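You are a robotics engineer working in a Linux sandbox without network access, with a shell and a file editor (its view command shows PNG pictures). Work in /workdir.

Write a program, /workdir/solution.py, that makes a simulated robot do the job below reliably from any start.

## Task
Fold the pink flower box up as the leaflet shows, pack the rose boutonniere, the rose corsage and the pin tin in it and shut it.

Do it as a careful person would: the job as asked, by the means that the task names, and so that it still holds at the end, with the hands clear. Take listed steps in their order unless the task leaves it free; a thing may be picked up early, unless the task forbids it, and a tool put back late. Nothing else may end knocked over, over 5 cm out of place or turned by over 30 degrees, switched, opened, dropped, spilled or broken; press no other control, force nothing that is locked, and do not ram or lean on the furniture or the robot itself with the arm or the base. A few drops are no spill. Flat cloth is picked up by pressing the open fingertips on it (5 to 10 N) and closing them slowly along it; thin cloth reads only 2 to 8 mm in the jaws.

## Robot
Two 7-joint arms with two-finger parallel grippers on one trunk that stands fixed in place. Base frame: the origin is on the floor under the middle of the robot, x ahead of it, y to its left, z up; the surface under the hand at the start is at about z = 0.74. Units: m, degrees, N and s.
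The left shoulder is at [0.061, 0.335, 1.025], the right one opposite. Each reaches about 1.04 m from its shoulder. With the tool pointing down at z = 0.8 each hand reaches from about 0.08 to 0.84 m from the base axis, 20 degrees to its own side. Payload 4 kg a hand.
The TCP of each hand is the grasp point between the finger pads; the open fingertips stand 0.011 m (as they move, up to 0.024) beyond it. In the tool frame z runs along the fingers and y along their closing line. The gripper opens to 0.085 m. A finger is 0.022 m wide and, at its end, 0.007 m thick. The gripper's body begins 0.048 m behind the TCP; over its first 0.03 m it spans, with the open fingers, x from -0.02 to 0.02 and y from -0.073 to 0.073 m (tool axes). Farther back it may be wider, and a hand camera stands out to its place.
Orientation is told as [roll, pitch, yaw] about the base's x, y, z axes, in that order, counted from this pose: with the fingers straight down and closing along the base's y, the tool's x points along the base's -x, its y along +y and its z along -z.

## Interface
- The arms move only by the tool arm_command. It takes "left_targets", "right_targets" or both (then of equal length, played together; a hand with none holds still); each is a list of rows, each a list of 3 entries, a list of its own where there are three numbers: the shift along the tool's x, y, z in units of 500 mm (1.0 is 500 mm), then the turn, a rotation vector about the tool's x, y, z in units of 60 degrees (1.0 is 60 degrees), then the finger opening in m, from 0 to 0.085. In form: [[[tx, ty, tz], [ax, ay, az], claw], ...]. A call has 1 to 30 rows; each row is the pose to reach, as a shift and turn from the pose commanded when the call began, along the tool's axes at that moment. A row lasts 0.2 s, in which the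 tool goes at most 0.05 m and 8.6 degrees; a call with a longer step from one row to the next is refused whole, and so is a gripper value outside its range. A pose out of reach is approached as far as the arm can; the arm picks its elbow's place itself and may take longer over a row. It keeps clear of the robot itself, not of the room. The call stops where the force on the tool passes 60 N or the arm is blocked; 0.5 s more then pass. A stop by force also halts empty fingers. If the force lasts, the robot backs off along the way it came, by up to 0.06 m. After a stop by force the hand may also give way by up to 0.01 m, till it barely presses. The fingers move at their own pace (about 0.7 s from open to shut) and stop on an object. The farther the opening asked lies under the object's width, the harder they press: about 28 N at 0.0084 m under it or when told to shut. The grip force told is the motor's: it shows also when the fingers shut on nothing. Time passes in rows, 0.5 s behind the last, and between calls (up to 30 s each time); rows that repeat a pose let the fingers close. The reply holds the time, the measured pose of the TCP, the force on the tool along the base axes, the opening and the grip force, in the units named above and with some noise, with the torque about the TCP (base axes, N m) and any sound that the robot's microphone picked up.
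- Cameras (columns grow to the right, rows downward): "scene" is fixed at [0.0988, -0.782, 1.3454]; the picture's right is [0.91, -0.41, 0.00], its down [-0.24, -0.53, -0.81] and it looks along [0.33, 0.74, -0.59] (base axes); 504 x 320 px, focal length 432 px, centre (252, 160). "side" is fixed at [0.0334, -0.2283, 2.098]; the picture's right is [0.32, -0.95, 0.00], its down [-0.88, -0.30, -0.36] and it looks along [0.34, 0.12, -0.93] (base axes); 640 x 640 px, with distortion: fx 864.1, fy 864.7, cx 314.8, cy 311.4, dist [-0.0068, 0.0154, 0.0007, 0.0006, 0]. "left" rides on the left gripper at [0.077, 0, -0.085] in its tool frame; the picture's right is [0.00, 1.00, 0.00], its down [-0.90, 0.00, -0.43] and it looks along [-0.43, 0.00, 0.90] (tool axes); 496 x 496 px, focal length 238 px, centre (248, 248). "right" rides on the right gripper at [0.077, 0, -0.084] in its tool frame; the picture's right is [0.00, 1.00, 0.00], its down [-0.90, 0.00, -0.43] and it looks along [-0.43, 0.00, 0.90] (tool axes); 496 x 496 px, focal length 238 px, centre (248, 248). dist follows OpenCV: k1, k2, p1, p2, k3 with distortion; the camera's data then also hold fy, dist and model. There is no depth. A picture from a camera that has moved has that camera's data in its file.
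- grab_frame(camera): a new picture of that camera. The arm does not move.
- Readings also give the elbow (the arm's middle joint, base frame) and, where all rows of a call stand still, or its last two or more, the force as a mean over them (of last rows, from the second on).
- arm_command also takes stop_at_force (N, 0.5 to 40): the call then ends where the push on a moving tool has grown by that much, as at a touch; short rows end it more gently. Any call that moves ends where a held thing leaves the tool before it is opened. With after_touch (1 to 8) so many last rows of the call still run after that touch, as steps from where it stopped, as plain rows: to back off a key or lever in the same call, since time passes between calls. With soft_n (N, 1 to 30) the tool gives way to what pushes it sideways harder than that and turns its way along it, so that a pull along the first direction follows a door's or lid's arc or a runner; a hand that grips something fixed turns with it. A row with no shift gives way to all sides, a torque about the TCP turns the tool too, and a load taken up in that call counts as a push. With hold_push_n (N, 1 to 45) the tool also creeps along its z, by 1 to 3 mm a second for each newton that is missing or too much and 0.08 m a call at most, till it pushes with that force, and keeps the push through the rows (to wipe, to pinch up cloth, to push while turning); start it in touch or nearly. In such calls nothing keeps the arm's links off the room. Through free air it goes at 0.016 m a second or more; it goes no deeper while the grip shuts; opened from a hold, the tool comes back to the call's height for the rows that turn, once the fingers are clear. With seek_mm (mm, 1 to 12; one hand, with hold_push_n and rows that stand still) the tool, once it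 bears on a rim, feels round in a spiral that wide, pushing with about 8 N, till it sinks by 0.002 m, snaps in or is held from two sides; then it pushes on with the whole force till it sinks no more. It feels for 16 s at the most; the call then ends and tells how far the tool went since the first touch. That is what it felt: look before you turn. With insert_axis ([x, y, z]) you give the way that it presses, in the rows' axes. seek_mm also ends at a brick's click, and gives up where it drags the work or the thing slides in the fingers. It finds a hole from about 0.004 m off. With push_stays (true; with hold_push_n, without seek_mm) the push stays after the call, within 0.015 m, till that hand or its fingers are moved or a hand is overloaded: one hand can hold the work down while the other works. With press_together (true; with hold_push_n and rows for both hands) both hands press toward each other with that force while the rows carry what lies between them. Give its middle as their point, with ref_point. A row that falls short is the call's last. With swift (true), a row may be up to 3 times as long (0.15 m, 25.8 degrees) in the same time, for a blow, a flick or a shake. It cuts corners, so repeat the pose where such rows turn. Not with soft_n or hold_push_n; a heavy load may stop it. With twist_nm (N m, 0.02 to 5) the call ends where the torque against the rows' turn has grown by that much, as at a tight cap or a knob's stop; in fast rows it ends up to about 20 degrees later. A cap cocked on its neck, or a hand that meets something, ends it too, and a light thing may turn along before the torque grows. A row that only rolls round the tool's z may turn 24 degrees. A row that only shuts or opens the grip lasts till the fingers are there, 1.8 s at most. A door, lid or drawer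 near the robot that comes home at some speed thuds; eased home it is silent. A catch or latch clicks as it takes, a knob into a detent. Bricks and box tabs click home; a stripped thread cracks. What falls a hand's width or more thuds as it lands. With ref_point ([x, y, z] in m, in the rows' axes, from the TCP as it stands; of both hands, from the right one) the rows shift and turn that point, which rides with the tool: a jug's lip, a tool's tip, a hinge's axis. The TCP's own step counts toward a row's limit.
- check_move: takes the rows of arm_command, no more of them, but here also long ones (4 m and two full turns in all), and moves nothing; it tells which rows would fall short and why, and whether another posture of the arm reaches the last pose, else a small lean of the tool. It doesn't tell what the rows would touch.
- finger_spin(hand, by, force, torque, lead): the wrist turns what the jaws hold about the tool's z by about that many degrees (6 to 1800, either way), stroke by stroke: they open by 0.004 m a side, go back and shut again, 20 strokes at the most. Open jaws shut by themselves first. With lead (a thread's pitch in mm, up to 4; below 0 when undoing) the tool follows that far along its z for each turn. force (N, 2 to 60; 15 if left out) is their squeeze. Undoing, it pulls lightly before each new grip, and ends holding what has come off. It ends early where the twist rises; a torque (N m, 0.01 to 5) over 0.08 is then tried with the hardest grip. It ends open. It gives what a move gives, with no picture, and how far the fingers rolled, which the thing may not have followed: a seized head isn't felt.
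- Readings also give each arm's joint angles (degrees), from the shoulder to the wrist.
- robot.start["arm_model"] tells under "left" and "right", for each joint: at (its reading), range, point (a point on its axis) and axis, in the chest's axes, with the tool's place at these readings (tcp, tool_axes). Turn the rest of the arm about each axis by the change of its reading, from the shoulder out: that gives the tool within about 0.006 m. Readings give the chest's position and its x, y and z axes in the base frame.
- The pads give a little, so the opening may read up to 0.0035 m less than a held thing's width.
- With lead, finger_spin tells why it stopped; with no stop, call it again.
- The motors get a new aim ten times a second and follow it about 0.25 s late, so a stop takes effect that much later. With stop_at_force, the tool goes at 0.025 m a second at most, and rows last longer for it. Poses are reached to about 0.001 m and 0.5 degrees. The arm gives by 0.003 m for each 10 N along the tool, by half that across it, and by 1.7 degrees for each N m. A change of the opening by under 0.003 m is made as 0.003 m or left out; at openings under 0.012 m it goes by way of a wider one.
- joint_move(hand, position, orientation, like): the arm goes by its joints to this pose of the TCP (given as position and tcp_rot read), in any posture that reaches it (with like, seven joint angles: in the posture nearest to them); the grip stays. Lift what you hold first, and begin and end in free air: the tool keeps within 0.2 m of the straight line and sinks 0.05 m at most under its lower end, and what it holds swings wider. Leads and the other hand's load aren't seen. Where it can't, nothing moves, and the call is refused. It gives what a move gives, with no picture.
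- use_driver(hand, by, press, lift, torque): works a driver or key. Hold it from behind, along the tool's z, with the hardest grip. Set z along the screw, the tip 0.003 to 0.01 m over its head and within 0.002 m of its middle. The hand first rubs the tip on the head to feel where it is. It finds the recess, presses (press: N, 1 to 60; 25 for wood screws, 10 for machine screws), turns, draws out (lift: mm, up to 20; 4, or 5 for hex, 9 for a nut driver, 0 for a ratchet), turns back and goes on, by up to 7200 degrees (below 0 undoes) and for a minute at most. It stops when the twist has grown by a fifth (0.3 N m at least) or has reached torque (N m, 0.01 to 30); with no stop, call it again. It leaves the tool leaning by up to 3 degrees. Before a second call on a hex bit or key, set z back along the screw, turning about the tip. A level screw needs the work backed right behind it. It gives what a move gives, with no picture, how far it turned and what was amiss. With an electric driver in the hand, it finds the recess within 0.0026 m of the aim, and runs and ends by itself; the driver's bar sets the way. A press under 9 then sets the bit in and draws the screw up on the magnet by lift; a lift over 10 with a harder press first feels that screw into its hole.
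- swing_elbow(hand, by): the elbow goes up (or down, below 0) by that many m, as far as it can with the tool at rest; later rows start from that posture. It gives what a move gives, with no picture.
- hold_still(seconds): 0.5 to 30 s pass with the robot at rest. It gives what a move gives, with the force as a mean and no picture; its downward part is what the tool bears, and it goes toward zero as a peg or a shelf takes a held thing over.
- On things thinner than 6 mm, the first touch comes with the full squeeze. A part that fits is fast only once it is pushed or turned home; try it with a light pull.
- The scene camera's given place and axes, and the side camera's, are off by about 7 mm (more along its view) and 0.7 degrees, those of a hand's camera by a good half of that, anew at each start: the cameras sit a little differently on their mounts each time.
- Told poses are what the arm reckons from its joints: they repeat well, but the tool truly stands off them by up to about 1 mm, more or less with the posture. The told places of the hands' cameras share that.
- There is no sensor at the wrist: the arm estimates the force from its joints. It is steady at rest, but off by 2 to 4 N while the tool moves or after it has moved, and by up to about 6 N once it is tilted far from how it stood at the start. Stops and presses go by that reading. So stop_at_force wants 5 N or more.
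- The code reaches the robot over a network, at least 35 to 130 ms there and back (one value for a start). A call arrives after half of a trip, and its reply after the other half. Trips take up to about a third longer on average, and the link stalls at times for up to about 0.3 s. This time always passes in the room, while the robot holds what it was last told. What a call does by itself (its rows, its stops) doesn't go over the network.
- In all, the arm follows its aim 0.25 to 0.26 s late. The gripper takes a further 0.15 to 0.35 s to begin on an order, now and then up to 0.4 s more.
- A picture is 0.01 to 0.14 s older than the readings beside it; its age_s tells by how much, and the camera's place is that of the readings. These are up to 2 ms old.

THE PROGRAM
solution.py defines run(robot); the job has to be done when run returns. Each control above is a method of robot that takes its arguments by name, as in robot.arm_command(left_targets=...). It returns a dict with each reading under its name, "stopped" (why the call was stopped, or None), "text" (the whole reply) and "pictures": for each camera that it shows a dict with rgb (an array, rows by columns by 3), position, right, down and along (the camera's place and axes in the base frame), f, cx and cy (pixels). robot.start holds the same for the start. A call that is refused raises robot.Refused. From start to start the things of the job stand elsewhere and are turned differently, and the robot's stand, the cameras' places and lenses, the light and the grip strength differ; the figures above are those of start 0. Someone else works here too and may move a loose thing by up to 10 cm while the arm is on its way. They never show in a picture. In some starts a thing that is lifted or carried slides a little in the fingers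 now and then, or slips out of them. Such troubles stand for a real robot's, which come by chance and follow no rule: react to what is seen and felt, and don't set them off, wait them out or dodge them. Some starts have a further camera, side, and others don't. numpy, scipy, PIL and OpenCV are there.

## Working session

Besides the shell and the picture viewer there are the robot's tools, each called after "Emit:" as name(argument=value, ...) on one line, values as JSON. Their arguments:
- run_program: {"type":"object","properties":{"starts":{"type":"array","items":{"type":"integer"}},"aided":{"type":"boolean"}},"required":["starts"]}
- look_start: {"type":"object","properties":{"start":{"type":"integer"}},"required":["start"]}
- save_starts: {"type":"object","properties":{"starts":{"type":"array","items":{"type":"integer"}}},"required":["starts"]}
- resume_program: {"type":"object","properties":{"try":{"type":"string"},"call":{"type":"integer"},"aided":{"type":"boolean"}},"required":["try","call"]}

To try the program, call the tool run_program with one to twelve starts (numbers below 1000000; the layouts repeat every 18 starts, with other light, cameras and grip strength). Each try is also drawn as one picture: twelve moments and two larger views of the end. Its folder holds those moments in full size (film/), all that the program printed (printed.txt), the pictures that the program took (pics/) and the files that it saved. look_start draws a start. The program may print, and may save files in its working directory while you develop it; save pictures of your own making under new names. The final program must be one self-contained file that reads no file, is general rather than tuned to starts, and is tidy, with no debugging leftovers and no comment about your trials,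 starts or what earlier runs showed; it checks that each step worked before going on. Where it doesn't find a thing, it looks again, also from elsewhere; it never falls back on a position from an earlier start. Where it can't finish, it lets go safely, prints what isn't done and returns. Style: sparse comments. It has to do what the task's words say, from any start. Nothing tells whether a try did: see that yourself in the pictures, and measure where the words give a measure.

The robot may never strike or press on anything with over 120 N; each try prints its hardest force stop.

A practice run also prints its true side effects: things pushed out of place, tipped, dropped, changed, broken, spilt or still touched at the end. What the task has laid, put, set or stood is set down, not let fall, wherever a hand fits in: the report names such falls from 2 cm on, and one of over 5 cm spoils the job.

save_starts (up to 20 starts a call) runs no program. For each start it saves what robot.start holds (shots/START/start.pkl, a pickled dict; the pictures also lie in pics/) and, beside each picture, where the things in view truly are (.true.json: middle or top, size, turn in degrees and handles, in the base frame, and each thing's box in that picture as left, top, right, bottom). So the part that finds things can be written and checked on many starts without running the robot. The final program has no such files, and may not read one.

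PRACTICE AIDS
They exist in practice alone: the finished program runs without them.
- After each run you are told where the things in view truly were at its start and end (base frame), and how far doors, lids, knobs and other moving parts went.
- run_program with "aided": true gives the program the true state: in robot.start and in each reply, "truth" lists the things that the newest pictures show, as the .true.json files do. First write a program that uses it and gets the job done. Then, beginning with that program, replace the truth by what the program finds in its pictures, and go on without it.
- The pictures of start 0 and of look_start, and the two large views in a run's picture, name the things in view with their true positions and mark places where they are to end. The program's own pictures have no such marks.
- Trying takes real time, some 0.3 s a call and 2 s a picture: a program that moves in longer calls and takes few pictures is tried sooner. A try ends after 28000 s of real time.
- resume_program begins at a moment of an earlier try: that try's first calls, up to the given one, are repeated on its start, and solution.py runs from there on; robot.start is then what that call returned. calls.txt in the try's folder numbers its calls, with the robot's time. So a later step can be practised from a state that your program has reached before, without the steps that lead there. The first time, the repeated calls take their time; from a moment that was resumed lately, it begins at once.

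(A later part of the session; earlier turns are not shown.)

Emit:
run_program(starts=[40,58,76,94,112,130], aided=true)

```text
start 40: the program ran to its end; ended at 94 s after 68 calls; force stops 0; side effects: none; picture: runs/046_start40/film.png
truly, at the start (base frame, m): pink flower box middle [0.4, -0.045, 0.741], turned -1.0 degrees; rose boutonniere middle [0.478, -0.348, 0.753], turned 6.0 degrees; pink flower box inside top [0.4, -0.044, 0.743], turned -1.0 degrees; rose corsage middle [0.573, 0.391, 0.755], turned 154.0 degrees; pin tin middle [0.27, -0.434, 0.75], turned -97.0 degrees; pink flower box back wall middle [0.403, 0.065, 0.741], turned to -0.0 degrees (shut 90.0, open 0.0); pink flower box right back ear middle [0.518, 0.059, 0.741], turned to 0.0 degrees (shut 90.0, open 0.0); pink flower box lid middle [0.406, 0.171, 0.741], turned to 0.0 degrees (shut 90.0, open 0.0); pink flower box right lid wing middle [0.51, 0.172, 0.741], turned to 0.0 degrees (shut 90.0, open 0.0); pink flower box right side middle [0.516, -0.048, 0.741], turned to -0.0 degrees (shut 90.0, open 0.0); pink flower box left back ear middle [0.288, 0.065, 0.741], turned to 0.0 degrees (shut 90.0, open 0.0); flower box leaflet middle [0.719, 0.076, 0.873], turned -93.0 degrees; pink flower box left lid wing middle [0.301, 0.177, 0.741], turned to 0.0 degrees (shut 90.0, open 0.0); pink flower box lid flap middle [0.408, 0.272, 0.741], turned to 0.0 degrees (shut 90.0, open 0.0); pink flower box left side middle [0.285, -0.042, 0.741], turned to -0.0 degrees (shut 90.0, open 0.0); pink flower box inner wall middle [0.396, -0.22, 0.741], turned to -0.0 degrees (shut 90.0, open 0.0)
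truly, at the end (base frame, m): pink flower box middle [0.4, -0.045, 0.741], turned -1.0 degrees; rose boutonniere middle [0.478, -0.348, 0.753], turned 6.0 degrees; pink flower box inside top [0.4, -0.044, 0.743], turned -1.0 degrees; rose corsage middle [0.573, 0.39, 0.755], turned 160.0 degrees; pin tin middle [0.27, -0.434, 0.75], turned -97.0 degrees; pink flower box lid flap middle [0.408, 0.272, 0.741], turned to 0.0 degrees (shut 90.0, open 0.0); pink flower box right lid wing middle [0.51, 0.172, 0.741], turned to 0.0 degrees (shut 90.0, open 0.0); pink flower box lid middle [0.406, 0.171, 0.741], turned to 0.0 degrees (shut 90.0, open 0.0); pink flower box right back ear middle [0.518, 0.059, 0.741], turned to 0.0 degrees (shut 90.0, open 0.0); pink flower box left lid wing middle [0.301, 0.177, 0.741], turned to 0.0 degrees (shut 90.0, open 0.0); flower box leaflet middle [0.719, 0.076, 0.873], turned -93.0 degrees; pink flower box back wall middle [0.403, 0.065, 0.741], turned to -0.0 degrees (shut 90.0, open 0.0); pink flower box inner wall middle [0.396, -0.22, 0.741], turned to -0.0 degrees (shut 90.0, open 0.0); pink flower box wall top middle [0.397, -0.188, 0.741], turned to -0.0 degrees (shut 90.0, open 0.0); pink flower box front wall middle [0.397, -0.156, 0.741], turned to -0.0 degrees (shut 90.0, open 0.0); pink flower box right front ear middle [0.513, -0.156, 0.741], turned to -0.0 degrees (shut 90.0, open 0.0)
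truly, parts that move: pink flower box back wall turns from 90 (shut) to 0 (open) degrees: -0 at the start, -0 to -0 on the way, -0 at the end; pink flower box right back ear turns from 90 (shut) to 0 (open) degrees: 0 at the start, 0 to 0 on the way, 0 at the end; pink flower box lid turns from 90 (shut) to 0 (open) degrees: 0 at the start, 0 to 0 on the way, 0 at the end; pink flower box right lid wing turns from 90 (shut) to 0 (open) degrees: 0 at the start, 0 to 0 on the way, 0 at the end; pink flower box right side turns from 90 (shut) to 0 (open) degrees: -0 at the start, -0 to -0 on the way, -0 at the end; pink flower box left back ear turns from 90 (shut) to 0 (open) degrees: 0 at the start, 0 to 0 on the way, 0 at the end; pink flower box left lid wing turns from 90 (shut) to 0 (open) degrees: 0 at the start, 0 to 0 on the way, 0 at the end; pink flower box lid flap turns from 90 (shut) to 0 (open) degrees: 0 at the start, 0 to 0 on the way, 0 at the end
9 0 1 21.7
| 48.0 47.5/0.1 | 39.4 42.0/6.2 42.0/6.3 up 42.0/5.5 0.77 0
| 48.0 48.5/0.1 | 39.4 41.5/7.3 41.5/6.5 up 41.5/7.4 0.769 0
| 48.0 48.0/0.1 | 39.4 41.5/7.1 41.5/7.5 up 41.5/7.3 0.769 0
| 48.0 48.0/0.0 | 39.4 42.0/5.6 42.0/6.2 up 42.0/5.6 0.77 0
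| 48.0 48.5/0.0 | 39.4 41.5/6.3 41.5/6.3 up 41.5/6.7 0.77 0
#68 The box is folded, packed and shut.

start 58: the program ran to its end; ended at 96 s after 68 calls; force stops 0; side effects: none; picture: runs/046_start58/film.png
truly, at the start (base frame, m): pink flower box middle [0.4, -0.046, 0.741], turned -1.0 degrees; rose boutonniere middle [0.478, -0.348, 0.753], turned 6.0 degrees; pink flower box inside top [0.4, -0.044, 0.743], turned -1.0 degrees; rose corsage middle [0.573, 0.391, 0.755], turned 154.0 degrees; pin tin middle [0.27, -0.434, 0.75], turned -97.0 degrees; pink flower box inner wall middle [0.396, -0.221, 0.741], turned to -0.0 degrees (shut 90.0, open 0.0); pink flower box back wall middle [0.403, 0.065, 0.741], turned to -0.0 degrees (shut 90.0, open 0.0); pink flower box lid middle [0.406, 0.171, 0.741], turned to 0.0 degrees (shut 90.0, open 0.0); pink flower box right lid wing middle [0.51, 0.171, 0.741], turned to 0.0 degrees (shut 90.0, open 0.0); pink flower box right back ear middle [0.518, 0.059, 0.741], turned to 0.0 degrees (shut 90.0, open 0.0); pink flower box right front ear middle [0.513, -0.156, 0.741], turned to -0.0 degrees (shut 90.0, open 0.0); pink flower box wall top middle [0.396, -0.189, 0.741], turned to -0.0 degrees (shut 90.0, open 0.0); pink flower box front wall middle [0.397, -0.156, 0.741], turned to -0.0 degrees (shut 90.0, open 0.0); pink flower box left lid wing middle [0.302, 0.177, 0.741], turned to 0.0 degrees (shut 90.0, open 0.0); pink flower box lid flap middle [0.408, 0.271, 0.741], turned to 0.0 degrees (shut 90.0, open 0.0); flower box leaflet middle [0.719, 0.076, 0.873], turned -93.0 degrees
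truly, at the end (base frame, m): pink flower box middle [0.4, -0.046, 0.741], turned -1.0 degrees; rose boutonniere middle [0.478, -0.348, 0.753], turned 6.0 degrees; pink flower box inside top [0.4, -0.044, 0.743], turned -1.0 degrees; rose corsage middle [0.57, 0.392, 0.755], turned 165.0 degrees; pin tin middle [0.27, -0.434, 0.75], turned -97.0 degrees; pink flower box lid flap middle [0.408, 0.271, 0.741], turned to 0.0 degrees (shut 90.0, open 0.0); pink flower box right lid wing middle [0.51, 0.171, 0.741], turned to 0.0 degrees (shut 90.0, open 0.0); pink flower box lid middle [0.406, 0.171, 0.741], turned to 0.0 degrees (shut 90.0, open 0.0); pink flower box right back ear middle [0.518, 0.059, 0.741], turned to 0.0 degrees (shut 90.0, open 0.0); flower box leaflet middle [0.719, 0.076, 0.873], turned -93.0 degrees; pink flower box left lid wing middle [0.302, 0.177, 0.741], turned to 0.0 degrees (shut 90.0, open 0.0); pink flower box back wall middle [0.403, 0.065, 0.741], turned to -0.0 degrees (shut 90.0, open 0.0); pink flower box inner wall middle [0.396, -0.221, 0.741], turned to -0.0 degrees (shut 90.0, open 0.0); pink flower box wall top middle [0.396, -0.189, 0.741], turned to -0.0 degrees (shut 90.0, open 0.0); pink flower box front wall middle [0.397, -0.156, 0.741], turned to -0.0 degrees (shut 90.0, open 0.0); pink flower box right front ear middle [0.513, -0.156, 0.741], turned to -0.0 degrees (shut 90.0, open 0.0)
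truly, parts that move: pink flower box inner wall turns from 90 (shut) to 0 (open) degrees: -0 at the start, -0 to -0 on the way, -0 at the end; pink flower box back wall turns from 90 (shut) to 0 (open) degrees: -0 at the start, -0 to -0 on the way, -0 at the end; pink flower box lid turns from 90 (shut) to 0 (open) degrees: 0 at the start, 0 to 0 on the way, 0 at the end; pink flower box right lid wing turns from 90 (shut) to 0 (open) degrees: 0 at the start, 0 to 0 on the way, 0 at the end; pink flower box right back ear turns from 90 (shut) to 0 (open) degrees: 0 at the start, 0 to 0 on the way, 0 at the end; pink flower box right front ear turns from 90 (shut) to 0 (open) degrees: -0 at the start, -0 to -0 on the way, -0 at the end; pink flower box wall top turns from 90 (shut) to 0 (open) degrees: -0 at the start, -0 to -0 on the way, -0 at the end; pink flower box front wall turns from 90 (shut) to 0 (open) degrees: -0 at the start, -0 to -0 on the way, -0 at the end
0 0 2.5 20.0
| 48.0 48.5/0.1 | 38.5 39.5/3.3 38.5/0.7 up 38.5/0.0 0.755 0
| 48.0 48.5/0.1 | 38.5 40.0/3.6 40.0/3.9 up 38.5/0.1 0.755 0
| 48.0 48.0/0.0 | 38.5 39.5/3.3 39.5/2.6 up 38.0/0.0 0.755 0
| 48.0 48.0/0.0 | 38.5 39.5/3.4 38.7/1.9 up 38.0/0.0 0.755 0
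| 48.0 48.0/0.2 | 38.5 40.5/3.4 40.5/4.4 up 40.5/4.6 0.771 1
#68 The box is folded, packed and shut.

start 76: the program ran to its end; ended at 93 s after 65 calls; force stops 0; side effects: corsage broken; picture: runs/046_start76/film.png
truly, at the start (base frame, m): pink flower box middle [0.4, -0.045, 0.741], turned -1.0 degrees; rose boutonniere middle [0.478, -0.348, 0.753], turned 6.0 degrees; pink flower box inside top [0.4, -0.044, 0.743], turned -1.0 degrees; rose corsage middle [0.573, 0.391, 0.755], turned 154.0 degrees; pin tin middle [0.27, -0.434, 0.75], turned -97.0 degrees; flower box leaflet middle [0.719, 0.076, 0.873], turned -93.0 degrees; pink flower box right back ear middle [0.518, 0.059, 0.741], turned to 0.0 degrees (shut 90.0, open 0.0); pink flower box right lid wing middle [0.51, 0.172, 0.741], turned to 0.0 degrees (shut 90.0, open 0.0); pink flower box right side middle [0.516, -0.048, 0.741], turned to -0.0 degrees (shut 90.0, open 0.0); pink flower box back wall middle [0.403, 0.065, 0.741], turned to -0.0 degrees (shut 90.0, open 0.0); pink flower box lid middle [0.406, 0.171, 0.741], turned to 0.0 degrees (shut 90.0, open 0.0); pink flower box inner wall middle [0.396, -0.22, 0.741], turned to -0.0 degrees (shut 90.0, open 0.0); pink flower box wall top middle [0.397, -0.188, 0.741], turned to -0.0 degrees (shut 90.0, open 0.0); pink flower box right front ear middle [0.513, -0.156, 0.741], turned to -0.0 degrees (shut 90.0, open 0.0); pink flower box lid flap middle [0.408, 0.272, 0.741], turned to 0.0 degrees (shut 90.0, open 0.0); pink flower box left back ear middle [0.288, 0.065, 0.741], turned to 0.0 degrees (shut 90.0, open 0.0)
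truly, at the end (base frame, m): pink flower box middle [0.4, -0.045, 0.741], turned -1.0 degrees; rose boutonniere middle [0.478, -0.348, 0.753], turned 6.0 degrees; pink flower box inside top [0.4, -0.044, 0.743], turned -1.0 degrees; rose corsage middle [0.573, 0.391, 0.755], turned 154.0 degrees; pin tin middle [0.27, -0.434, 0.75], turned -97.0 degrees; pink flower box lid flap middle [0.408, 0.272, 0.741], turned to 0.0 degrees (shut 90.0, open 0.0); pink flower box right lid wing middle [0.51, 0.172, 0.741], turned to 0.0 degrees (shut 90.0, open 0.0); pink flower box lid middle [0.406, 0.171, 0.741], turned to 0.0 degrees (shut 90.0, open 0.0); flower box leaflet middle [0.719, 0.076, 0.873], turned -93.0 degrees; pink flower box right back ear middle [0.518, 0.059, 0.741], turned to 0.0 degrees (shut 90.0, open 0.0); pink flower box left lid wing middle [0.301, 0.177, 0.741], turned to 0.0 degrees (shut 90.0, open 0.0); pink flower box back wall middle [0.403, 0.065, 0.741], turned to -0.0 degrees (shut 90.0, open 0.0); pink flower box inner wall middle [0.396, -0.22, 0.741], turned to -0.0 degrees (shut 90.0, open 0.0); pink flower box wall top middle [0.397, -0.188, 0.741], turned to -0.0 degrees (shut 90.0, open 0.0); pink flower box front wall middle [0.397, -0.156, 0.741], turned to -0.0 degrees (shut 90.0, open 0.0); pink flower box right front ear middle [0.513, -0.156, 0.741], turned to -0.0 degrees (shut 90.0, open 0.0)
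truly, parts that move: pink flower box right back ear turns from 90 (shut) to 0 (open) degrees: 0 at the start, 0 to 0 on the way, 0 at the end; pink flower box right lid wing turns from 90 (shut) to 0 (open) degrees: 0 at the start, 0 to 0 on the way, 0 at the end; pink flower box right side turns from 90 (shut) to 0 (open) degrees: -0 at the start, -0 to -0 on the way, -0 at the end; pink flower box back wall turns from 90 (shut) to 0 (open) degrees: -0 at the start, -0 to -0 on the way, -0 at the end; pink flower box lid turns from 90 (shut) to 0 (open) degrees: 0 at the start, 0 to 0 on the way, 0 at the end; pink flower box inner wall turns from 90 (shut) to 0 (open) degrees: -0 at the start, -0 to -0 on the way, -0 at the end; pink flower box wall top turns from 90 (shut) to 0 (open) degrees: -0 at the start, -0 to -0 on the way, -0 at the end; pink flower box right front ear turns from 90 (shut) to 0 (open) degrees: -0 at the start, -0 to -0 on the way, -0 at the end
0 0 1 22.9
| 48.0 47.5/0.0 | 39.4 39.9/4.4 39.9/4.5 up 39.9/4.2 0.77 0
| 48.0 48.8/0.1 | 39.4 39.9/0.0 39.9/0.1 up 39.9/0.1 0.755 0
| 48.0 47.9/0.0 | 39.4 39.9/0.1 39.9/0.2 up 39.9/0.1 0.755 0
| 48.0 47.9/0.1 | 39.4 39.9/0.0 39.9/0.1 up 39.9/0.1 0.755 0
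| 48.0 47.9/0.0 | 39.4 39.9/0.1 39.9/0.0 up 39.9/0.0 0.755 0
#65 The box is folded, packed and shut.

start 94: the program ran to its end; ended at 144 s after 94 calls; force stops 0; side effects: corsage broken; picture: runs/046_start94/film.png
truly, at the start (base frame, m): pink flower box middle [0.4, -0.045, 0.741], turned -1.0 degrees; rose boutonniere middle [0.478, -0.348, 0.753], turned 6.0 degrees; pink flower box inside top [0.4, -0.044, 0.743], turned -1.0 degrees; rose corsage middle [0.573, 0.391, 0.755], turned 154.0 degrees; pin tin middle [0.27, -0.434, 0.75], turned -97.0 degrees; pink flower box inner wall middle [0.396, -0.22, 0.741], turned to -0.0 degrees (shut 90.0, open 0.0); pink flower box back wall middle [0.403, 0.065, 0.741], turned to -0.0 degrees (shut 90.0, open 0.0); pink flower box right back ear middle [0.518, 0.059, 0.741], turned to 0.0 degrees (shut 90.0, open 0.0); pink flower box right front ear middle [0.513, -0.156, 0.741], turned to -0.0 degrees (shut 90.0, open 0.0); pink flower box wall top middle [0.397, -0.188, 0.741], turned to -0.0 degrees (shut 90.0, open 0.0); pink flower box lid middle [0.406, 0.171, 0.741], turned to 0.0 degrees (shut 90.0, open 0.0); pink flower box right lid wing middle [0.51, 0.172, 0.741], turned to 0.0 degrees (shut 90.0, open 0.0); pink flower box right side middle [0.516, -0.048, 0.741], turned to -0.0 degrees (shut 90.0, open 0.0); pink flower box front wall middle [0.397, -0.156, 0.741], turned to -0.0 degrees (shut 90.0, open 0.0); flower box leaflet middle [0.719, 0.076, 0.873], turned -93.0 degrees; pink flower box left back ear middle [0.288, 0.065, 0.741], turned to 0.0 degrees (shut 90.0, open 0.0)
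truly, at the end (base frame, m): pink flower box middle [0.4, -0.045, 0.741], turned -1.0 degrees; rose boutonniere middle [0.478, -0.348, 0.753], turned 6.0 degrees; pink flower box inside top [0.4, -0.044, 0.743], turned -1.0 degrees; rose corsage middle [0.568, 0.382, 0.755], turned 147.0 degrees; pin tin middle [0.27, -0.434, 0.75], turned -97.0 degrees; pink flower box lid flap middle [0.408, 0.272, 0.741], turned to 0.0 degrees (shut 90.0, open 0.0); pink flower box right lid wing middle [0.51, 0.172, 0.741], turned to 0.0 degrees (shut 90.0, open 0.0); pink flower box lid middle [0.406, 0.171, 0.741], turned to 0.0 degrees (shut 90.0, open 0.0); pink flower box left lid wing middle [0.301, 0.177, 0.741], turned to 0.0 degrees (shut 90.0, open 0.0); pink flower box right back ear middle [0.518, 0.059, 0.741], turned to 0.0 degrees (shut 90.0, open 0.0); flower box leaflet middle [0.719, 0.076, 0.873], turned -93.0 degrees; pink flower box back wall middle [0.403, 0.065, 0.741], turned to -0.0 degrees (shut 90.0, open 0.0); pink flower box inner wall middle [0.396, -0.22, 0.741], turned to -0.0 degrees (shut 90.0, open 0.0); pink flower box wall top middle [0.397, -0.188, 0.741], turned to -0.0 degrees (shut 90.0, open 0.0); pink flower box front wall middle [0.397, -0.156, 0.741], turned to -0.0 degrees (shut 90.0, open 0.0); pink flower box right front ear middle [0.513, -0.156, 0.741], turned to -0.0 degrees (shut 90.0, open 0.0)
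truly, parts that move: pink flower box inner wall turns from 90 (shut) to 0 (open) degrees: -0 at the start, -0 to -0 on the way, -0 at the end; pink flower box back wall turns from 90 (shut) to 0 (open) degrees: -0 at the start, -0 to -0 on the way, -0 at the end; pink flower box right back ear turns from 90 (shut) to 0 (open) degrees: 0 at the start, 0 to 0 on the way, 0 at the end; pink flower box right front ear turns from 90 (shut) to 0 (open) degrees: -0 at the start, -0 to -0 on the way, -0 at the end; pink flower box wall top turns from 90 (shut) to 0 (open) degrees: -0 at the start, -0 to -0 on the way, -0 at the end; pink flower box lid turns from 90 (shut) to 0 (open) degrees: 0 at the start, 0 to 0 on the way, 0 at the end; pink flower box right lid wing turns from 90 (shut) to 0 (open) degrees: 0 at the start, 0 to 0 on the way, 0 at the end; pink flower box right side turns from 90 (shut) to 0 (open) degrees: -0 at the start, -0 to -0 on the way, -0 at the end
16 0 8 34.6
| 22.4 22.3/0.3 | 19.2 22.0/5.8 22.0/6.3 up 22.0/6.3 0.768 0
| 22.4 21.6/0.9 | 19.2 20.5/5.3 20.5/5.7 up 20.5/5.5 0.768 1
| 22.4 22.3/2.4 | 19.2 21.6/9.3 21.6/8.8 up 21.6/9.5 0.768 1
| 22.4 21.6/0.1 | 19.2 20.5/4.0 20.5/4.2 up 20.5/4.0 0.768 0
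| 25.6 25.6/0.7 | 22.4 22.7/3.1 22.7/3.8 up 22.3/2.0 0.768 0
#94 The box is folded, packed and shut.

start 112: the program ran to its end; ended at 139 s after 98 calls; force stops 0; side effects: none; picture: runs/046_start112/film.png
truly, at the start (base frame, m): pink flower box middle [0.4, -0.045, 0.741], turned -1.0 degrees; rose boutonniere middle [0.478, -0.348, 0.753], turned 6.0 degrees; pink flower box inside top [0.4, -0.044, 0.743], turned -1.0 degrees; rose corsage middle [0.573, 0.391, 0.755], turned 154.0 degrees; pin tin middle [0.27, -0.434, 0.75], turned -97.0 degrees; pink flower box right lid wing middle [0.51, 0.172, 0.741], turned to 0.0 degrees (shut 90.0, open 0.0); flower box leaflet middle [0.719, 0.076, 0.873], turned -93.0 degrees; pink flower box right back ear middle [0.518, 0.059, 0.741], turned to 0.0 degrees (shut 90.0, open 0.0); pink flower box lid middle [0.406, 0.171, 0.741], turned to 0.0 degrees (shut 90.0, open 0.0); pink flower box back wall middle [0.403, 0.065, 0.741], turned to -0.0 degrees (shut 90.0, open 0.0); pink flower box right side middle [0.516, -0.048, 0.741], turned to -0.0 degrees (shut 90.0, open 0.0); pink flower box lid flap middle [0.408, 0.272, 0.741], turned to 0.0 degrees (shut 90.0, open 0.0); pink flower box inner wall middle [0.396, -0.22, 0.741], turned to -0.0 degrees (shut 90.0, open 0.0); pink flower box wall top middle [0.397, -0.188, 0.741], turned to -0.0 degrees (shut 90.0, open 0.0); pink flower box right front ear middle [0.513, -0.156, 0.741], turned to -0.0 degrees (shut 90.0, open 0.0); pink flower box front wall middle [0.397, -0.156, 0.741], turned to -0.0 degrees (shut 90.0, open 0.0)
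truly, at the end (base frame, m): pink flower box middle [0.4, -0.045, 0.741], turned -1.0 degrees; rose boutonniere middle [0.478, -0.348, 0.753], turned 6.0 degrees; pink flower box inside top [0.4, -0.044, 0.743], turned -1.0 degrees; rose corsage middle [0.575, 0.389, 0.755], turned 154.0 degrees; pin tin middle [0.27, -0.434, 0.75], turned -97.0 degrees; pink flower box lid flap middle [0.408, 0.272, 0.741], turned to 0.0 degrees (shut 90.0, open 0.0); pink flower box right lid wing middle [0.51, 0.172, 0.741], turned to 0.0 degrees (shut 90.0, open 0.0); pink flower box lid middle [0.406, 0.171, 0.741], turned to 0.0 degrees (shut 90.0, open 0.0); flower box leaflet middle [0.719, 0.076, 0.873], turned -93.0 degrees; pink flower box right back ear middle [0.518, 0.059, 0.741], turned to 0.0 degrees (shut 90.0, open 0.0); pink flower box left lid wing middle [0.301, 0.177, 0.741], turned to 0.0 degrees (shut 90.0, open 0.0); pink flower box back wall middle [0.403, 0.065, 0.741], turned to -0.0 degrees (shut 90.0, open 0.0); pink flower box inner wall middle [0.396, -0.22, 0.741], turned to -0.0 degrees (shut 90.0, open 0.0); pink flower box wall top middle [0.397, -0.188, 0.741], turned to -0.0 degrees (shut 90.0, open 0.0); pink flower box front wall middle [0.397, -0.156, 0.741], turned to -0.0 degrees (shut 90.0, open 0.0); pink flower box right front ear middle [0.513, -0.156, 0.741], turned to -0.0 degrees (shut 90.0, open 0.0)
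truly, parts that move: pink flower box right lid wing turns from 90 (shut) to 0 (open) degrees: 0 at the start, 0 to 0 on the way, 0 at the end; pink flower box right back ear turns from 90 (shut) to 0 (open) degrees: 0 at the start, 0 to 0 on the way, 0 at the end; pink flower box lid turns from 90 (shut) to 0 (open) degrees: 0 at the start, 0 to 0 on the way, 0 at the end; pink flower box back wall turns from 90 (shut) to 0 (open) degrees: -0 at the start, -0 to -0 on the way, -0 at the end; pink flower box right side turns from 90 (shut) to 0 (open) degrees: -0 at the start, -0 to -0 on the way, -0 at the end; pink flower box lid flap turns from 90 (shut) to 0 (open) degrees: 0 at the start, 0 to 0 on the way, 0 at the end; pink flower box inner wall turns from 90 (shut) to 0 (open) degrees: -0 at the start, -0 to -0 on the way, -0 at the end; pink flower box wall top turns from 90 (shut) to 0 (open) degrees: -0 at the start, -0 to -0 on the way, -0 at the end
0 90 8 35.4
| 50.8 51.2/0.0 | 47.6 48.8/4.0 48.8/3.6 up 48.8/4.2 0.769 0
| 50.8 51.2/0.1 | 47.6 49.2/3.6 49.2/3.6 up 49.2/4.1 0.769 0
| 50.8 51.2/0.1 | 47.6 49.2/3.7 49.2/4.0 up 49.2/3.5 0.77 0
| 50.8 51.2/0.1 | 47.6 49.2/3.5 49.2/3.4 up 49.2/2.9 0.769 0
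| 50.8 50.8/0.2 | 47.6 49.2/3.5 49.2/3.3 up 49.2/3.2 0.769 0
#98 The box is folded, packed and shut.

start 130: the program ran to its end; ended at 113 s after 78 calls; force stops 0; side effects: corsage broken; picture: runs/046_start130/film.png
truly, at the start (base frame, m): pink flower box middle [0.4, -0.045, 0.741], turned -1.0 degrees; rose boutonniere middle [0.478, -0.348, 0.753], turned 6.0 degrees; pink flower box inside top [0.4, -0.044, 0.743], turned -1.0 degrees; rose corsage middle [0.573, 0.391, 0.755], turned 154.0 degrees; pin tin middle [0.27, -0.434, 0.75], turned -97.0 degrees; pink flower box inner wall middle [0.396, -0.22, 0.741], turned to -0.0 degrees (shut 90.0, open 0.0); pink flower box back wall middle [0.403, 0.065, 0.741], turned to -0.0 degrees (shut 90.0, open 0.0); pink flower box wall top middle [0.397, -0.188, 0.741], turned to -0.0 degrees (shut 90.0, open 0.0); pink flower box left back ear middle [0.288, 0.065, 0.741], turned to 0.0 degrees (shut 90.0, open 0.0); pink flower box right front ear middle [0.513, -0.156, 0.741], turned to -0.0 degrees (shut 90.0, open 0.0); pink flower box lid middle [0.406, 0.171, 0.741], turned to 0.0 degrees (shut 90.0, open 0.0); pink flower box left side middle [0.285, -0.042, 0.741], turned to -0.0 degrees (shut 90.0, open 0.0); pink flower box front wall middle [0.397, -0.156, 0.741], turned to -0.0 degrees (shut 90.0, open 0.0); pink flower box right back ear middle [0.518, 0.059, 0.741], turned to 0.0 degrees (shut 90.0, open 0.0); pink flower box left lid wing middle [0.301, 0.177, 0.741], turned to 0.0 degrees (shut 90.0, open 0.0); pink flower box right side middle [0.516, -0.048, 0.741], turned to -0.0 degrees (shut 90.0, open 0.0)
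truly, at the end (base frame, m): pink flower box middle [0.4, -0.045, 0.741], turned -1.0 degrees; rose boutonniere middle [0.478, -0.348, 0.753], turned 6.0 degrees; pink flower box inside top [0.4, -0.044, 0.743], turned -1.0 degrees; rose corsage middle [0.572, 0.393, 0.755], turned 159.0 degrees; pin tin middle [0.27, -0.434, 0.75], turned -97.0 degrees; pink flower box lid flap middle [0.408, 0.272, 0.741], turned to 0.0 degrees (shut 90.0, open 0.0); pink flower box right lid wing middle [0.51, 0.172, 0.741], turned to 0.0 degrees (shut 90.0, open 0.0); pink flower box lid middle [0.406, 0.171, 0.741], turned to 0.0 degrees (shut 90.0, open 0.0); pink flower box right back ear middle [0.518, 0.059, 0.741], turned to 0.0 degrees (shut 90.0, open 0.0); flower box leaflet middle [0.719, 0.076, 0.873], turned -93.0 degrees; pink flower box left lid wing middle [0.301, 0.177, 0.741], turned to 0.0 degrees (shut 90.0, open 0.0); pink flower box back wall middle [0.403, 0.065, 0.741], turned to -0.0 degrees (shut 90.0, open 0.0); pink flower box inner wall middle [0.396, -0.22, 0.741], turned to -0.0 degrees (shut 90.0, open 0.0); pink flower box wall top middle [0.397, -0.188, 0.741], turned to -0.0 degrees (shut 90.0, open 0.0); pink flower box front wall middle [0.397, -0.156, 0.741], turned to -0.0 degrees (shut 90.0, open 0.0); pink flower box right front ear middle [0.513, -0.156, 0.741], turned to -0.0 degrees (shut 90.0, open 0.0)
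truly, parts that move: pink flower box inner wall turns from 90 (shut) to 0 (open) degrees: -0 at the start, -0 to -0 on the way, -0 at the end; pink flower box back wall turns from 90 (shut) to 0 (open) degrees: -0 at the start, -0 to -0 on the way, -0 at the end; pink flower box wall top turns from 90 (shut) to 0 (open) degrees: -0 at the start, -0 to -0 on the way, -0 at the end; pink flower box left back ear turns from 90 (shut) to 0 (open) degrees: 0 at the start, 0 to 0 on the way, 0 at the end; pink flower box right front ear turns from 90 (shut) to 0 (open) degrees: -0 at the start, -0 to -0 on the way, -0 at the end; pink flower box lid turns from 90 (shut) to 0 (open) degrees: 0 at the start, 0 to 0 on the way, 0 at the end; pink flower box left side turns from 90 (shut) to 0 (open) degrees: -0 at the start, -0 to -0 on the way, -0 at the end; pink flower box front wall turns from 90 (shut) to 0 (open) degrees: -0 at the start, -0 to -0 on the way, -0 at the end
9 0 1 31.5
| 42.6 43.2/1.7 | 39.4 41.6/5.5 41.6/6.2 up 41.6/6.2 0.77 0
| 42.6 43.2/0.9 | 39.4 37.8/31.6 39.7/0.9 up 39.7/0.7 0.762 16
| 42.6 42.2/0.0 | 39.4 40.0/0.6 40.0/1.2 up 39.7/0.4 0.762 14
| 42.6 42.9/0.0 | 39.4 40.0/0.3 40.0/0.5 up 40.0/0.9 0.761 15
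| 42.6 42.9/0.1 | 39.4 39.7/0.0 40.0/0.1 up 39.7/0.1 0.755 0
#78 The box is folded, packed and shut.
```

```bash
cd /workdir && ls -la . src dev && cat build.sh && cat src/10_core.py
```

```text
.:
total 104
drwxr-xr-x  9 agent agent  4096 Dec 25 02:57 .
drwxr-xr-x 22 root  root   4096 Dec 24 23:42 ..
-rwxr-xr-x  1 agent agent   400 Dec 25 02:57 build.sh
drwxr-xr-x  2 agent agent  4096 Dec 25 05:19 dev
drwxr-xr-x  5 agent agent  4096 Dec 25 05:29 old
drwxr-xr-x  2 agent agent  4096 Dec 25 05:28 pics
drwxr-xr-x 92 agent agent  4096 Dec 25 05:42 runs
drwxr-xr-x 20 agent agent  4096 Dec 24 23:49 shots
-rw-r--r--  1 agent agent 62339 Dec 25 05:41 solution.py
drwxr-xr-x  2 agent agent  4096 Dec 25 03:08 src
drwxr-xr-x  3 agent agent  4096 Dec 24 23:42 start0

dev:
total 96
drwxr-xr-x 2 agent agent 4096 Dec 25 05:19 .
drwxr-xr-x 9 agent agent 4096 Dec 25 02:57 ..
-rw-r--r-- 1 agent agent 2488 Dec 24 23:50 base.py
-rw-r--r-- 1 agent agent  747 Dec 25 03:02 calls.py
-rw-r--r-- 1 agent agent 2899 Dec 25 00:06 exp.py
-rw-r--r-- 1 agent agent 1197 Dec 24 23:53 geo.py
-rw-r--r-- 1 agent agent 5367 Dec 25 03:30 harness.py
-rw-r--r-- 1 agent agent 2612 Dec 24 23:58 kin.py
-rw-r--r-- 1 agent agent 2351 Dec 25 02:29 main.py
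-rw-r--r-- 1 agent agent 2870 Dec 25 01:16 main_front.py
-rw-r--r-- 1 agent agent 5899 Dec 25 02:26 main_full.py
-rw-r--r-- 1 agent agent  561 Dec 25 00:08 maps.py
-rw-r--r-- 1 agent agent 3038 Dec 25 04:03 mock.py
-rw-r--r-- 1 agent agent 1119 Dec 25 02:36 off.py
-rw-r--r-- 1 agent agent 1891 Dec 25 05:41 patch.py
-rw-r--r-- 1 agent agent 1398 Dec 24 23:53 rect.py
-rw-r--r-- 1 agent agent  484 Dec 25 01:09 show.py
-rw-r--r-- 1 agent agent  587 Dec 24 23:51 t1.py
-rw-r--r-- 1 agent agent 1308 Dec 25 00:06 t2.py
-rw-r--r-- 1 agent agent 1166 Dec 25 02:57 t3.py
-rw-r--r-- 1 agent agent 1038 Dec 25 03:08 t4.py
-rw-r--r-- 1 agent agent  756 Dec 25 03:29 t5.py

src:
total 68
drwxr-xr-x 2 agent agent  4096 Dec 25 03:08 .
drwxr-xr-x 9 agent agent  4096 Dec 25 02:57 ..
-rw-r--r-- 1 agent agent 11374 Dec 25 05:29 10_core.py
-rw-r--r-- 1 agent agent 11596 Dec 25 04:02 20_see.py
-rw-r--r-- 1 agent agent  3684 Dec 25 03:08 25_plan.py
-rw-r--r-- 1 agent agent  8531 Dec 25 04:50 30_bench.py
-rw-r--r-- 1 agent agent 19871 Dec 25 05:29 40_fold.py
#!/bin/bash
# usage: [STOP=prefix] build.sh [run_dir call]   |   build.sh final
cd /workdir
if [ "$1" = final ]; then cat src/*.py > solution.py; else
if [ -n "$1" ]; then R="('$1', $2)"; else R=None; fi
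{ cat src/*.py; echo; echo "RESUME = $R"; echo "STOP = '$STOP'"; cat dev/harness.py; cat dev/patch.py 2>/dev/null; } > solution.py
fi
python3 -c "import ast;ast.parse(open('solution.py').read())"
"""Folds the pink mailer box as its leaflet shows, packs the flowers and the pin tin, and shuts it."""
import math
import re
from collections import namedtuple
from functools import partial

import cv2
import numpy as np
from scipy.optimize import least_squares
from scipy.spatial.transform import Rotation as Rot

HANDS = ("left", "right")
DOWN = np.diag([-1.0, 1.0, -1.0])
AHEAD, ALONG, UP = np.eye(3)
OPEN = 0.085
TABLE = 0.74
FOLDED, STRETCHED = 0.268, 0.715  # the usable distances from shoulder to wrist
WRIST = 0.31  # from wrist to TCP

# The blank's measures and the fingertip's thickness, in mm.
CARD = 3.0
HALF_X, HALF_Y = 86.5, 81.6
WALL, WING, FLAP = 58.4, 51.0, 49.0
EAR_Y, LID_Y, FLAP_Y, WING_X = 78.3, 139.8, 292.7, 82.1
FINGER = 7.0

# How each item looks from above (mm), where it is gripped, and where in the box the fingers set it down.
Item = namedtuple("Item", "name pink round seen_at area spread from_tail width approach grip_at place")
ITEMS = (Item("rose boutonniere", False, False, 9, (600, 1900), (3.5, 9.8), 20, 11.5, 36, 1, (34, -3)),
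         Item("rose corsage", True, False, 20, (800, 2500), (5.0, 12.0), 0, 42.5, 66, -0.5, (-20, -18)),
         Item("pin tin", False, True, 12, (1500, 3600), (11.0, 15.0), 0, 50, 74, 5, (12, 46)))


class Trouble(Exception):
    pass


def sin(deg):
    return math.sin(math.radians(deg))


def cos(deg):
    return math.cos(math.radians(deg))


def wrap(deg):
    return (deg + 180) % 360 - 180


def bearing(v):
    return math.degrees(math.atan2(v[1], v[0]))


def unit(v):
    v = np.asarray(v, float)
    return v / np.linalg.norm(v)


def rot(axis, deg):
    return Rot.from_rotvec(unit(axis) * math.radians(deg)).as_matrix()


def from_rpy(rpy):
    return Rot.from_euler("xyz", rpy, degrees=True).as_matrix() @ DOWN


def to_rpy(R):
    return Rot.from_matrix(R @ DOWN).as_euler("xyz", degrees=True)


def aim(along, camera):
    """Tool axes with the fingers pointing along one direction and the camera standing out toward another."""
    z = unit(along)
    x = unit(camera - z * (z @ camera))
    return np.column_stack([x, np.cross(z, x), z])


def tip_length(gap):
    """How far the fingertips stand beyond the TCP."""
    return math.sqrt(0.05715 ** 2 - (gap / 2 - 0.0052) ** 2) - 0.0328


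def other(hand):
    return HANDS[hand == "left"]


class Chain:
    """An arm's kinematics, from the model that the robot tells."""

    def __init__(self, start, hand):
        model = start["arm_model"][hand]
        C, c = np.array(start["chest axes"]).T, np.array(start["chest position"])
        self.at = np.array(model["at"], float)
        self.limit = np.array(model["range"], float)
        self.point = np.array(model["point"]) @ C.T + c
        self.axis = np.array([unit(C @ a) for a in model["axis"]])
        self.tcp = C @ np.array(model["tcp"]) + c
        self.R = from_rpy(start[hand + "_tcp_rot"])
        self.side = 1 if hand == "left" else -1
        self.shoulder = self.point[1]

    def forward(self, q):
        turns = Rot.from_rotvec(self.axis * np.radians(q - self.at)[:, None]).as_matrix()
        R, t = np.eye(3), np.zeros(3)
        points, axes = np.empty((7, 3)), np.empty((7, 3))
        for i in range(7):
            points[i], axes[i] = R @ self.point[i] + t, R @ self.axis[i]
            t = t + R @ (self.point[i] - turns[i] @ self.point[i])
            R = R @ turns[i]
        return R @ self.tcp + t, R @ self.R, points, axes

    def solve(self, p, R, seed, swivel=0.0):
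        q = np.array(seed, float)
        for _ in range(60):
            fp, fR, points, axes = self.forward(q)
            e = np.r_[p - fp, 0.3 * Rot.from_matrix(R @ fR.T).as_rotvec()]
            J = np.vstack([np.cross(axes, fp - points).T, 0.3 * axes.T])
            inverse = J.T @ np.linalg.inv(J @ J.T + 1e-4 * np.eye(6))
            d = inverse @ e + (np.eye(7) - inverse @ J)[:, 2] * math.radians(swivel - q[2]) * 0.5
            if np.linalg.norm(e) < 3e-4 and np.abs(d).max() < 3e-3:
                break
            q += np.degrees(d * min(1, 0.5 / np.abs(d).max()))
        return q, float(np.linalg.norm(e))

    def wrist(self, p, R):
        return p - WRIST * R[:, 2] - self.shoulder

    def strain(self, p, R):
        """How far a pose lies beyond the arm's reach, or (below 0) too near its shoulder."""
        extent = np.linalg.norm(self.wrist(p, R))
        return extent - np.clip(extent, FOLDED, STRETCHED)

    def roll(self, p, R):
        """How far the camera is turned from pointing away from the shoulder; the last joint ends near 180."""
        return wrap(bearing(R[:, 0]) - bearing(self.wrist(p, R)))

    def within(self, p, R):
        """The nearest place at the same height that is in reach."""
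        for _ in range(3):
            p = p - self.strain(p, R) * unit(self.wrist(p, R) * (1, 1, 0))
        return p

    def posture(self, p, R):
        """Elbow-up joint angles for a pose, or None."""
        for swivel in (0, -25, 25):
            for roll in (90, -90):
                q, e = self.solve(p, R, [-self.side * bearing(self.wrist(p, R)), 25, swivel, 85, 0, 70, roll], swivel)
                q = wrap(q)
                if e < 2e-3 and np.all(q > self.limit[:, 0] + 3) and np.all(q < self.limit[:, 1] - 3):
                    return q
        return None


class Arms:
    """Moves both hands through poses (position, axes, opening) given in the base frame."""

    def __init__(self, robot):
        self.robot = robot
        self.last = robot.start
        self.chain = {h: Chain(robot.start, h) for h in HANDS}
        self.cmd = {h: self.pose(h) for h in HANDS}
        self.claw = {h: min(OPEN, self.gap(h)) for h in HANDS}
        self.clicks = 0
        self.carrier = None

    def pose(self, hand):
        return np.array(self.last[hand + "_position"], float), from_rpy(self.last[hand + "_tcp_rot"])

    def gap(self, hand):
        return self.last[hand + "_finger_gap"]

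    def squeeze(self, hand):
        return self.last[hand + "_grasp_force"]

    def force(self, hand):
        return np.array(self.last[hand + "_wrist_force"], float)

    def _steps(self, hand, way, step, turn):
        (p, R), claw, poses = self.cmd[hand], self.claw[hand], []
        for q, S, c in way:
            spin = Rot.from_matrix(R.T @ S).as_rotvec()
            n = max(1, math.ceil(max(np.linalg.norm(q - p) / step, math.degrees(np.linalg.norm(spin)) / turn) - 1e-6))
            poses += [(p + (q - p) * k, R @ Rot.from_rotvec(spin * k).as_matrix(), claw + (c - claw) * k)
                      for k in np.arange(1, n + 1) / n]
            p, R, claw = q, S, c
        return poses

    def _rows(self, hand, poses):
        p, R = self.cmd[hand]
        return [[(R.T @ (q - p) / 0.5).tolist(), (Rot.from_matrix(R.T @ S).as_rotvec() / math.radians(60)).tolist(),
                 float(np.clip(c, 0, OPEN))] for q, S, c in poses]

    def move(self, ways, step=0.03, turn=7.0, rest=0, touch=False, **options):
        """Any stop raises Trouble, but for the touch that is asked for and for card that springs from the fingers."""
        paths = {h: self._steps(h, way, step, turn) for h, way in ways.items()}
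        n = max(map(len, paths.values())) + rest
        for path in paths.values():
            path += [path[-1]] * (n - len(path))
        done = 0
        while done < n:
            end = done + (n - done) // math.ceil((n - done) / 30)
            self.last = self.robot.arm_command(**{h + "_targets": self._rows(h, path[done:end]) for h, path in paths.items()}, **options)
            self.clicks += self.last["text"].count("click")
            for h, path in paths.items():
                q, S, self.claw[h] = path[end - 1]
                self.cmd[h] = q, S
            stop = self.last["stopped"] or "out of reach" in self.last["text"] and "a place is out of reach"
            if stop:
                aims = dict(self.cmd)
                self.cmd.update({h: self.pose(h) for h in (HANDS if self.last["stopped"] else paths)})
                if touch and "force on the tool changed" in stop:
                    return
                if self.carrier or "held thing" not in stop:
                    raise Trouble(stop)
                # A stop slackens both hands, so the one that presses the card down has to be aimed anew.
                paths = {h: paths.get(h) or [(*aims[h], self.claw[h])] * n for h in HANDS}
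                end = min(done + int(re.search(r"row (\d+)", stop)[1]), n - 1)
            done = end

    def travel(self, hand, p, R):
        """Goes round the shoulder to a pose, rolling the wrist the way that its range allows."""
        chain, ends, tilts = self.chain[hand], [], []
        for q, S in (self.cmd[hand], (p, R)):
            wrist = chain.wrist(q, S)
            ends.append([np.linalg.norm(wrist[:2]), bearing(wrist), q[2], chain.roll(q, S)])
            tilts.append(rot(UP, -bearing(S[:, 0])) @ S)
        change, tilt = np.subtract(ends[1], ends[0]), Rot.from_matrix(tilts[0].T @ tilts[1]).as_rotvec()
        rows = max(np.linalg.norm(p - self.cmd[hand][0]) / 0.035, abs(change[1] + change[3]) / 7, 1)
        way = []
        for k in np.linspace(0, 1, math.ceil(rows) + 1)[1:]:
            radius, side, z, roll = ends[0] + change * k
            S = rot(UP, side + roll) @ tilts[0] @ Rot.from_rotvec(tilt * k).as_matrix()
            x, y, _ = chain.shoulder + radius * np.array([cos(side), sin(side), 0]) + WRIST * S[:, 2]
            way.append((np.array([x, y, z]), S, self.claw[hand]))
        self.move({hand: way}, step=0.045, turn=8.4, rest=1)

    def lift(self, hand, z):
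        p, R = self.cmd[hand]
        self.move({hand: [(self.chain[hand].within(np.array([p[0], p[1], z]), R), R, self.claw[hand])]})

    def shift(self, hand, by, step=0.03, rest=0):
        p, R = self.cmd[hand]
        self.move({hand: [(p + by, R, self.claw[hand])]}, step, rest=rest)

    def grip(self, hand, gap):
        self.claw[hand] = gap
        self.move({hand: [(*self.cmd[hand], gap)]}, rest=5)

    def swing(self, hand, p, R):
        """Goes to a pose in free air by the joints, into an elbow-up posture."""
        like = self.chain[hand].posture(p, R)
        if like is None:
            raise Trouble("a place is out of reach")
        self.last = self.robot.joint_move(hand=hand, position=p.tolist(), orientation=to_rpy(R).tolist(), like=like.tolist())
        self.cmd[hand] = self.pose(hand) if self.last["stopped"] else (p, R)


class Frame:
    """The box's axes, in mm: origin under the middle of its floor, Y toward the lid, X across, away from the robot."""

    def __init__(self, origin, heading):
        self.origin = np.array(origin, float)
        self.heading = wrap(heading)
        Y = np.array([cos(heading), sin(heading), 0.0])
        self.M = np.column_stack([np.cross(Y, UP) * np.sign(Y[1]), Y, UP])

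    def point(self, P):
        return self.origin + np.asarray(P, float) @ self.M.T / 1000

    def local(self, p):
        return (np.asarray(p, float) - self.origin) @ self.M * 1000

    def pose(self, tip, along, camera, gap=0.0):
        R = aim(self.M @ along, self.M @ camera)
        return self.point(tip) - R[:, 2] * tip_length(gap), R, gap

    def toward(self, goal, slide, turn):
        return Frame(self.origin + (goal.origin - self.origin) * slide, self.heading + wrap(goal.heading - self.heading) * turn)
```

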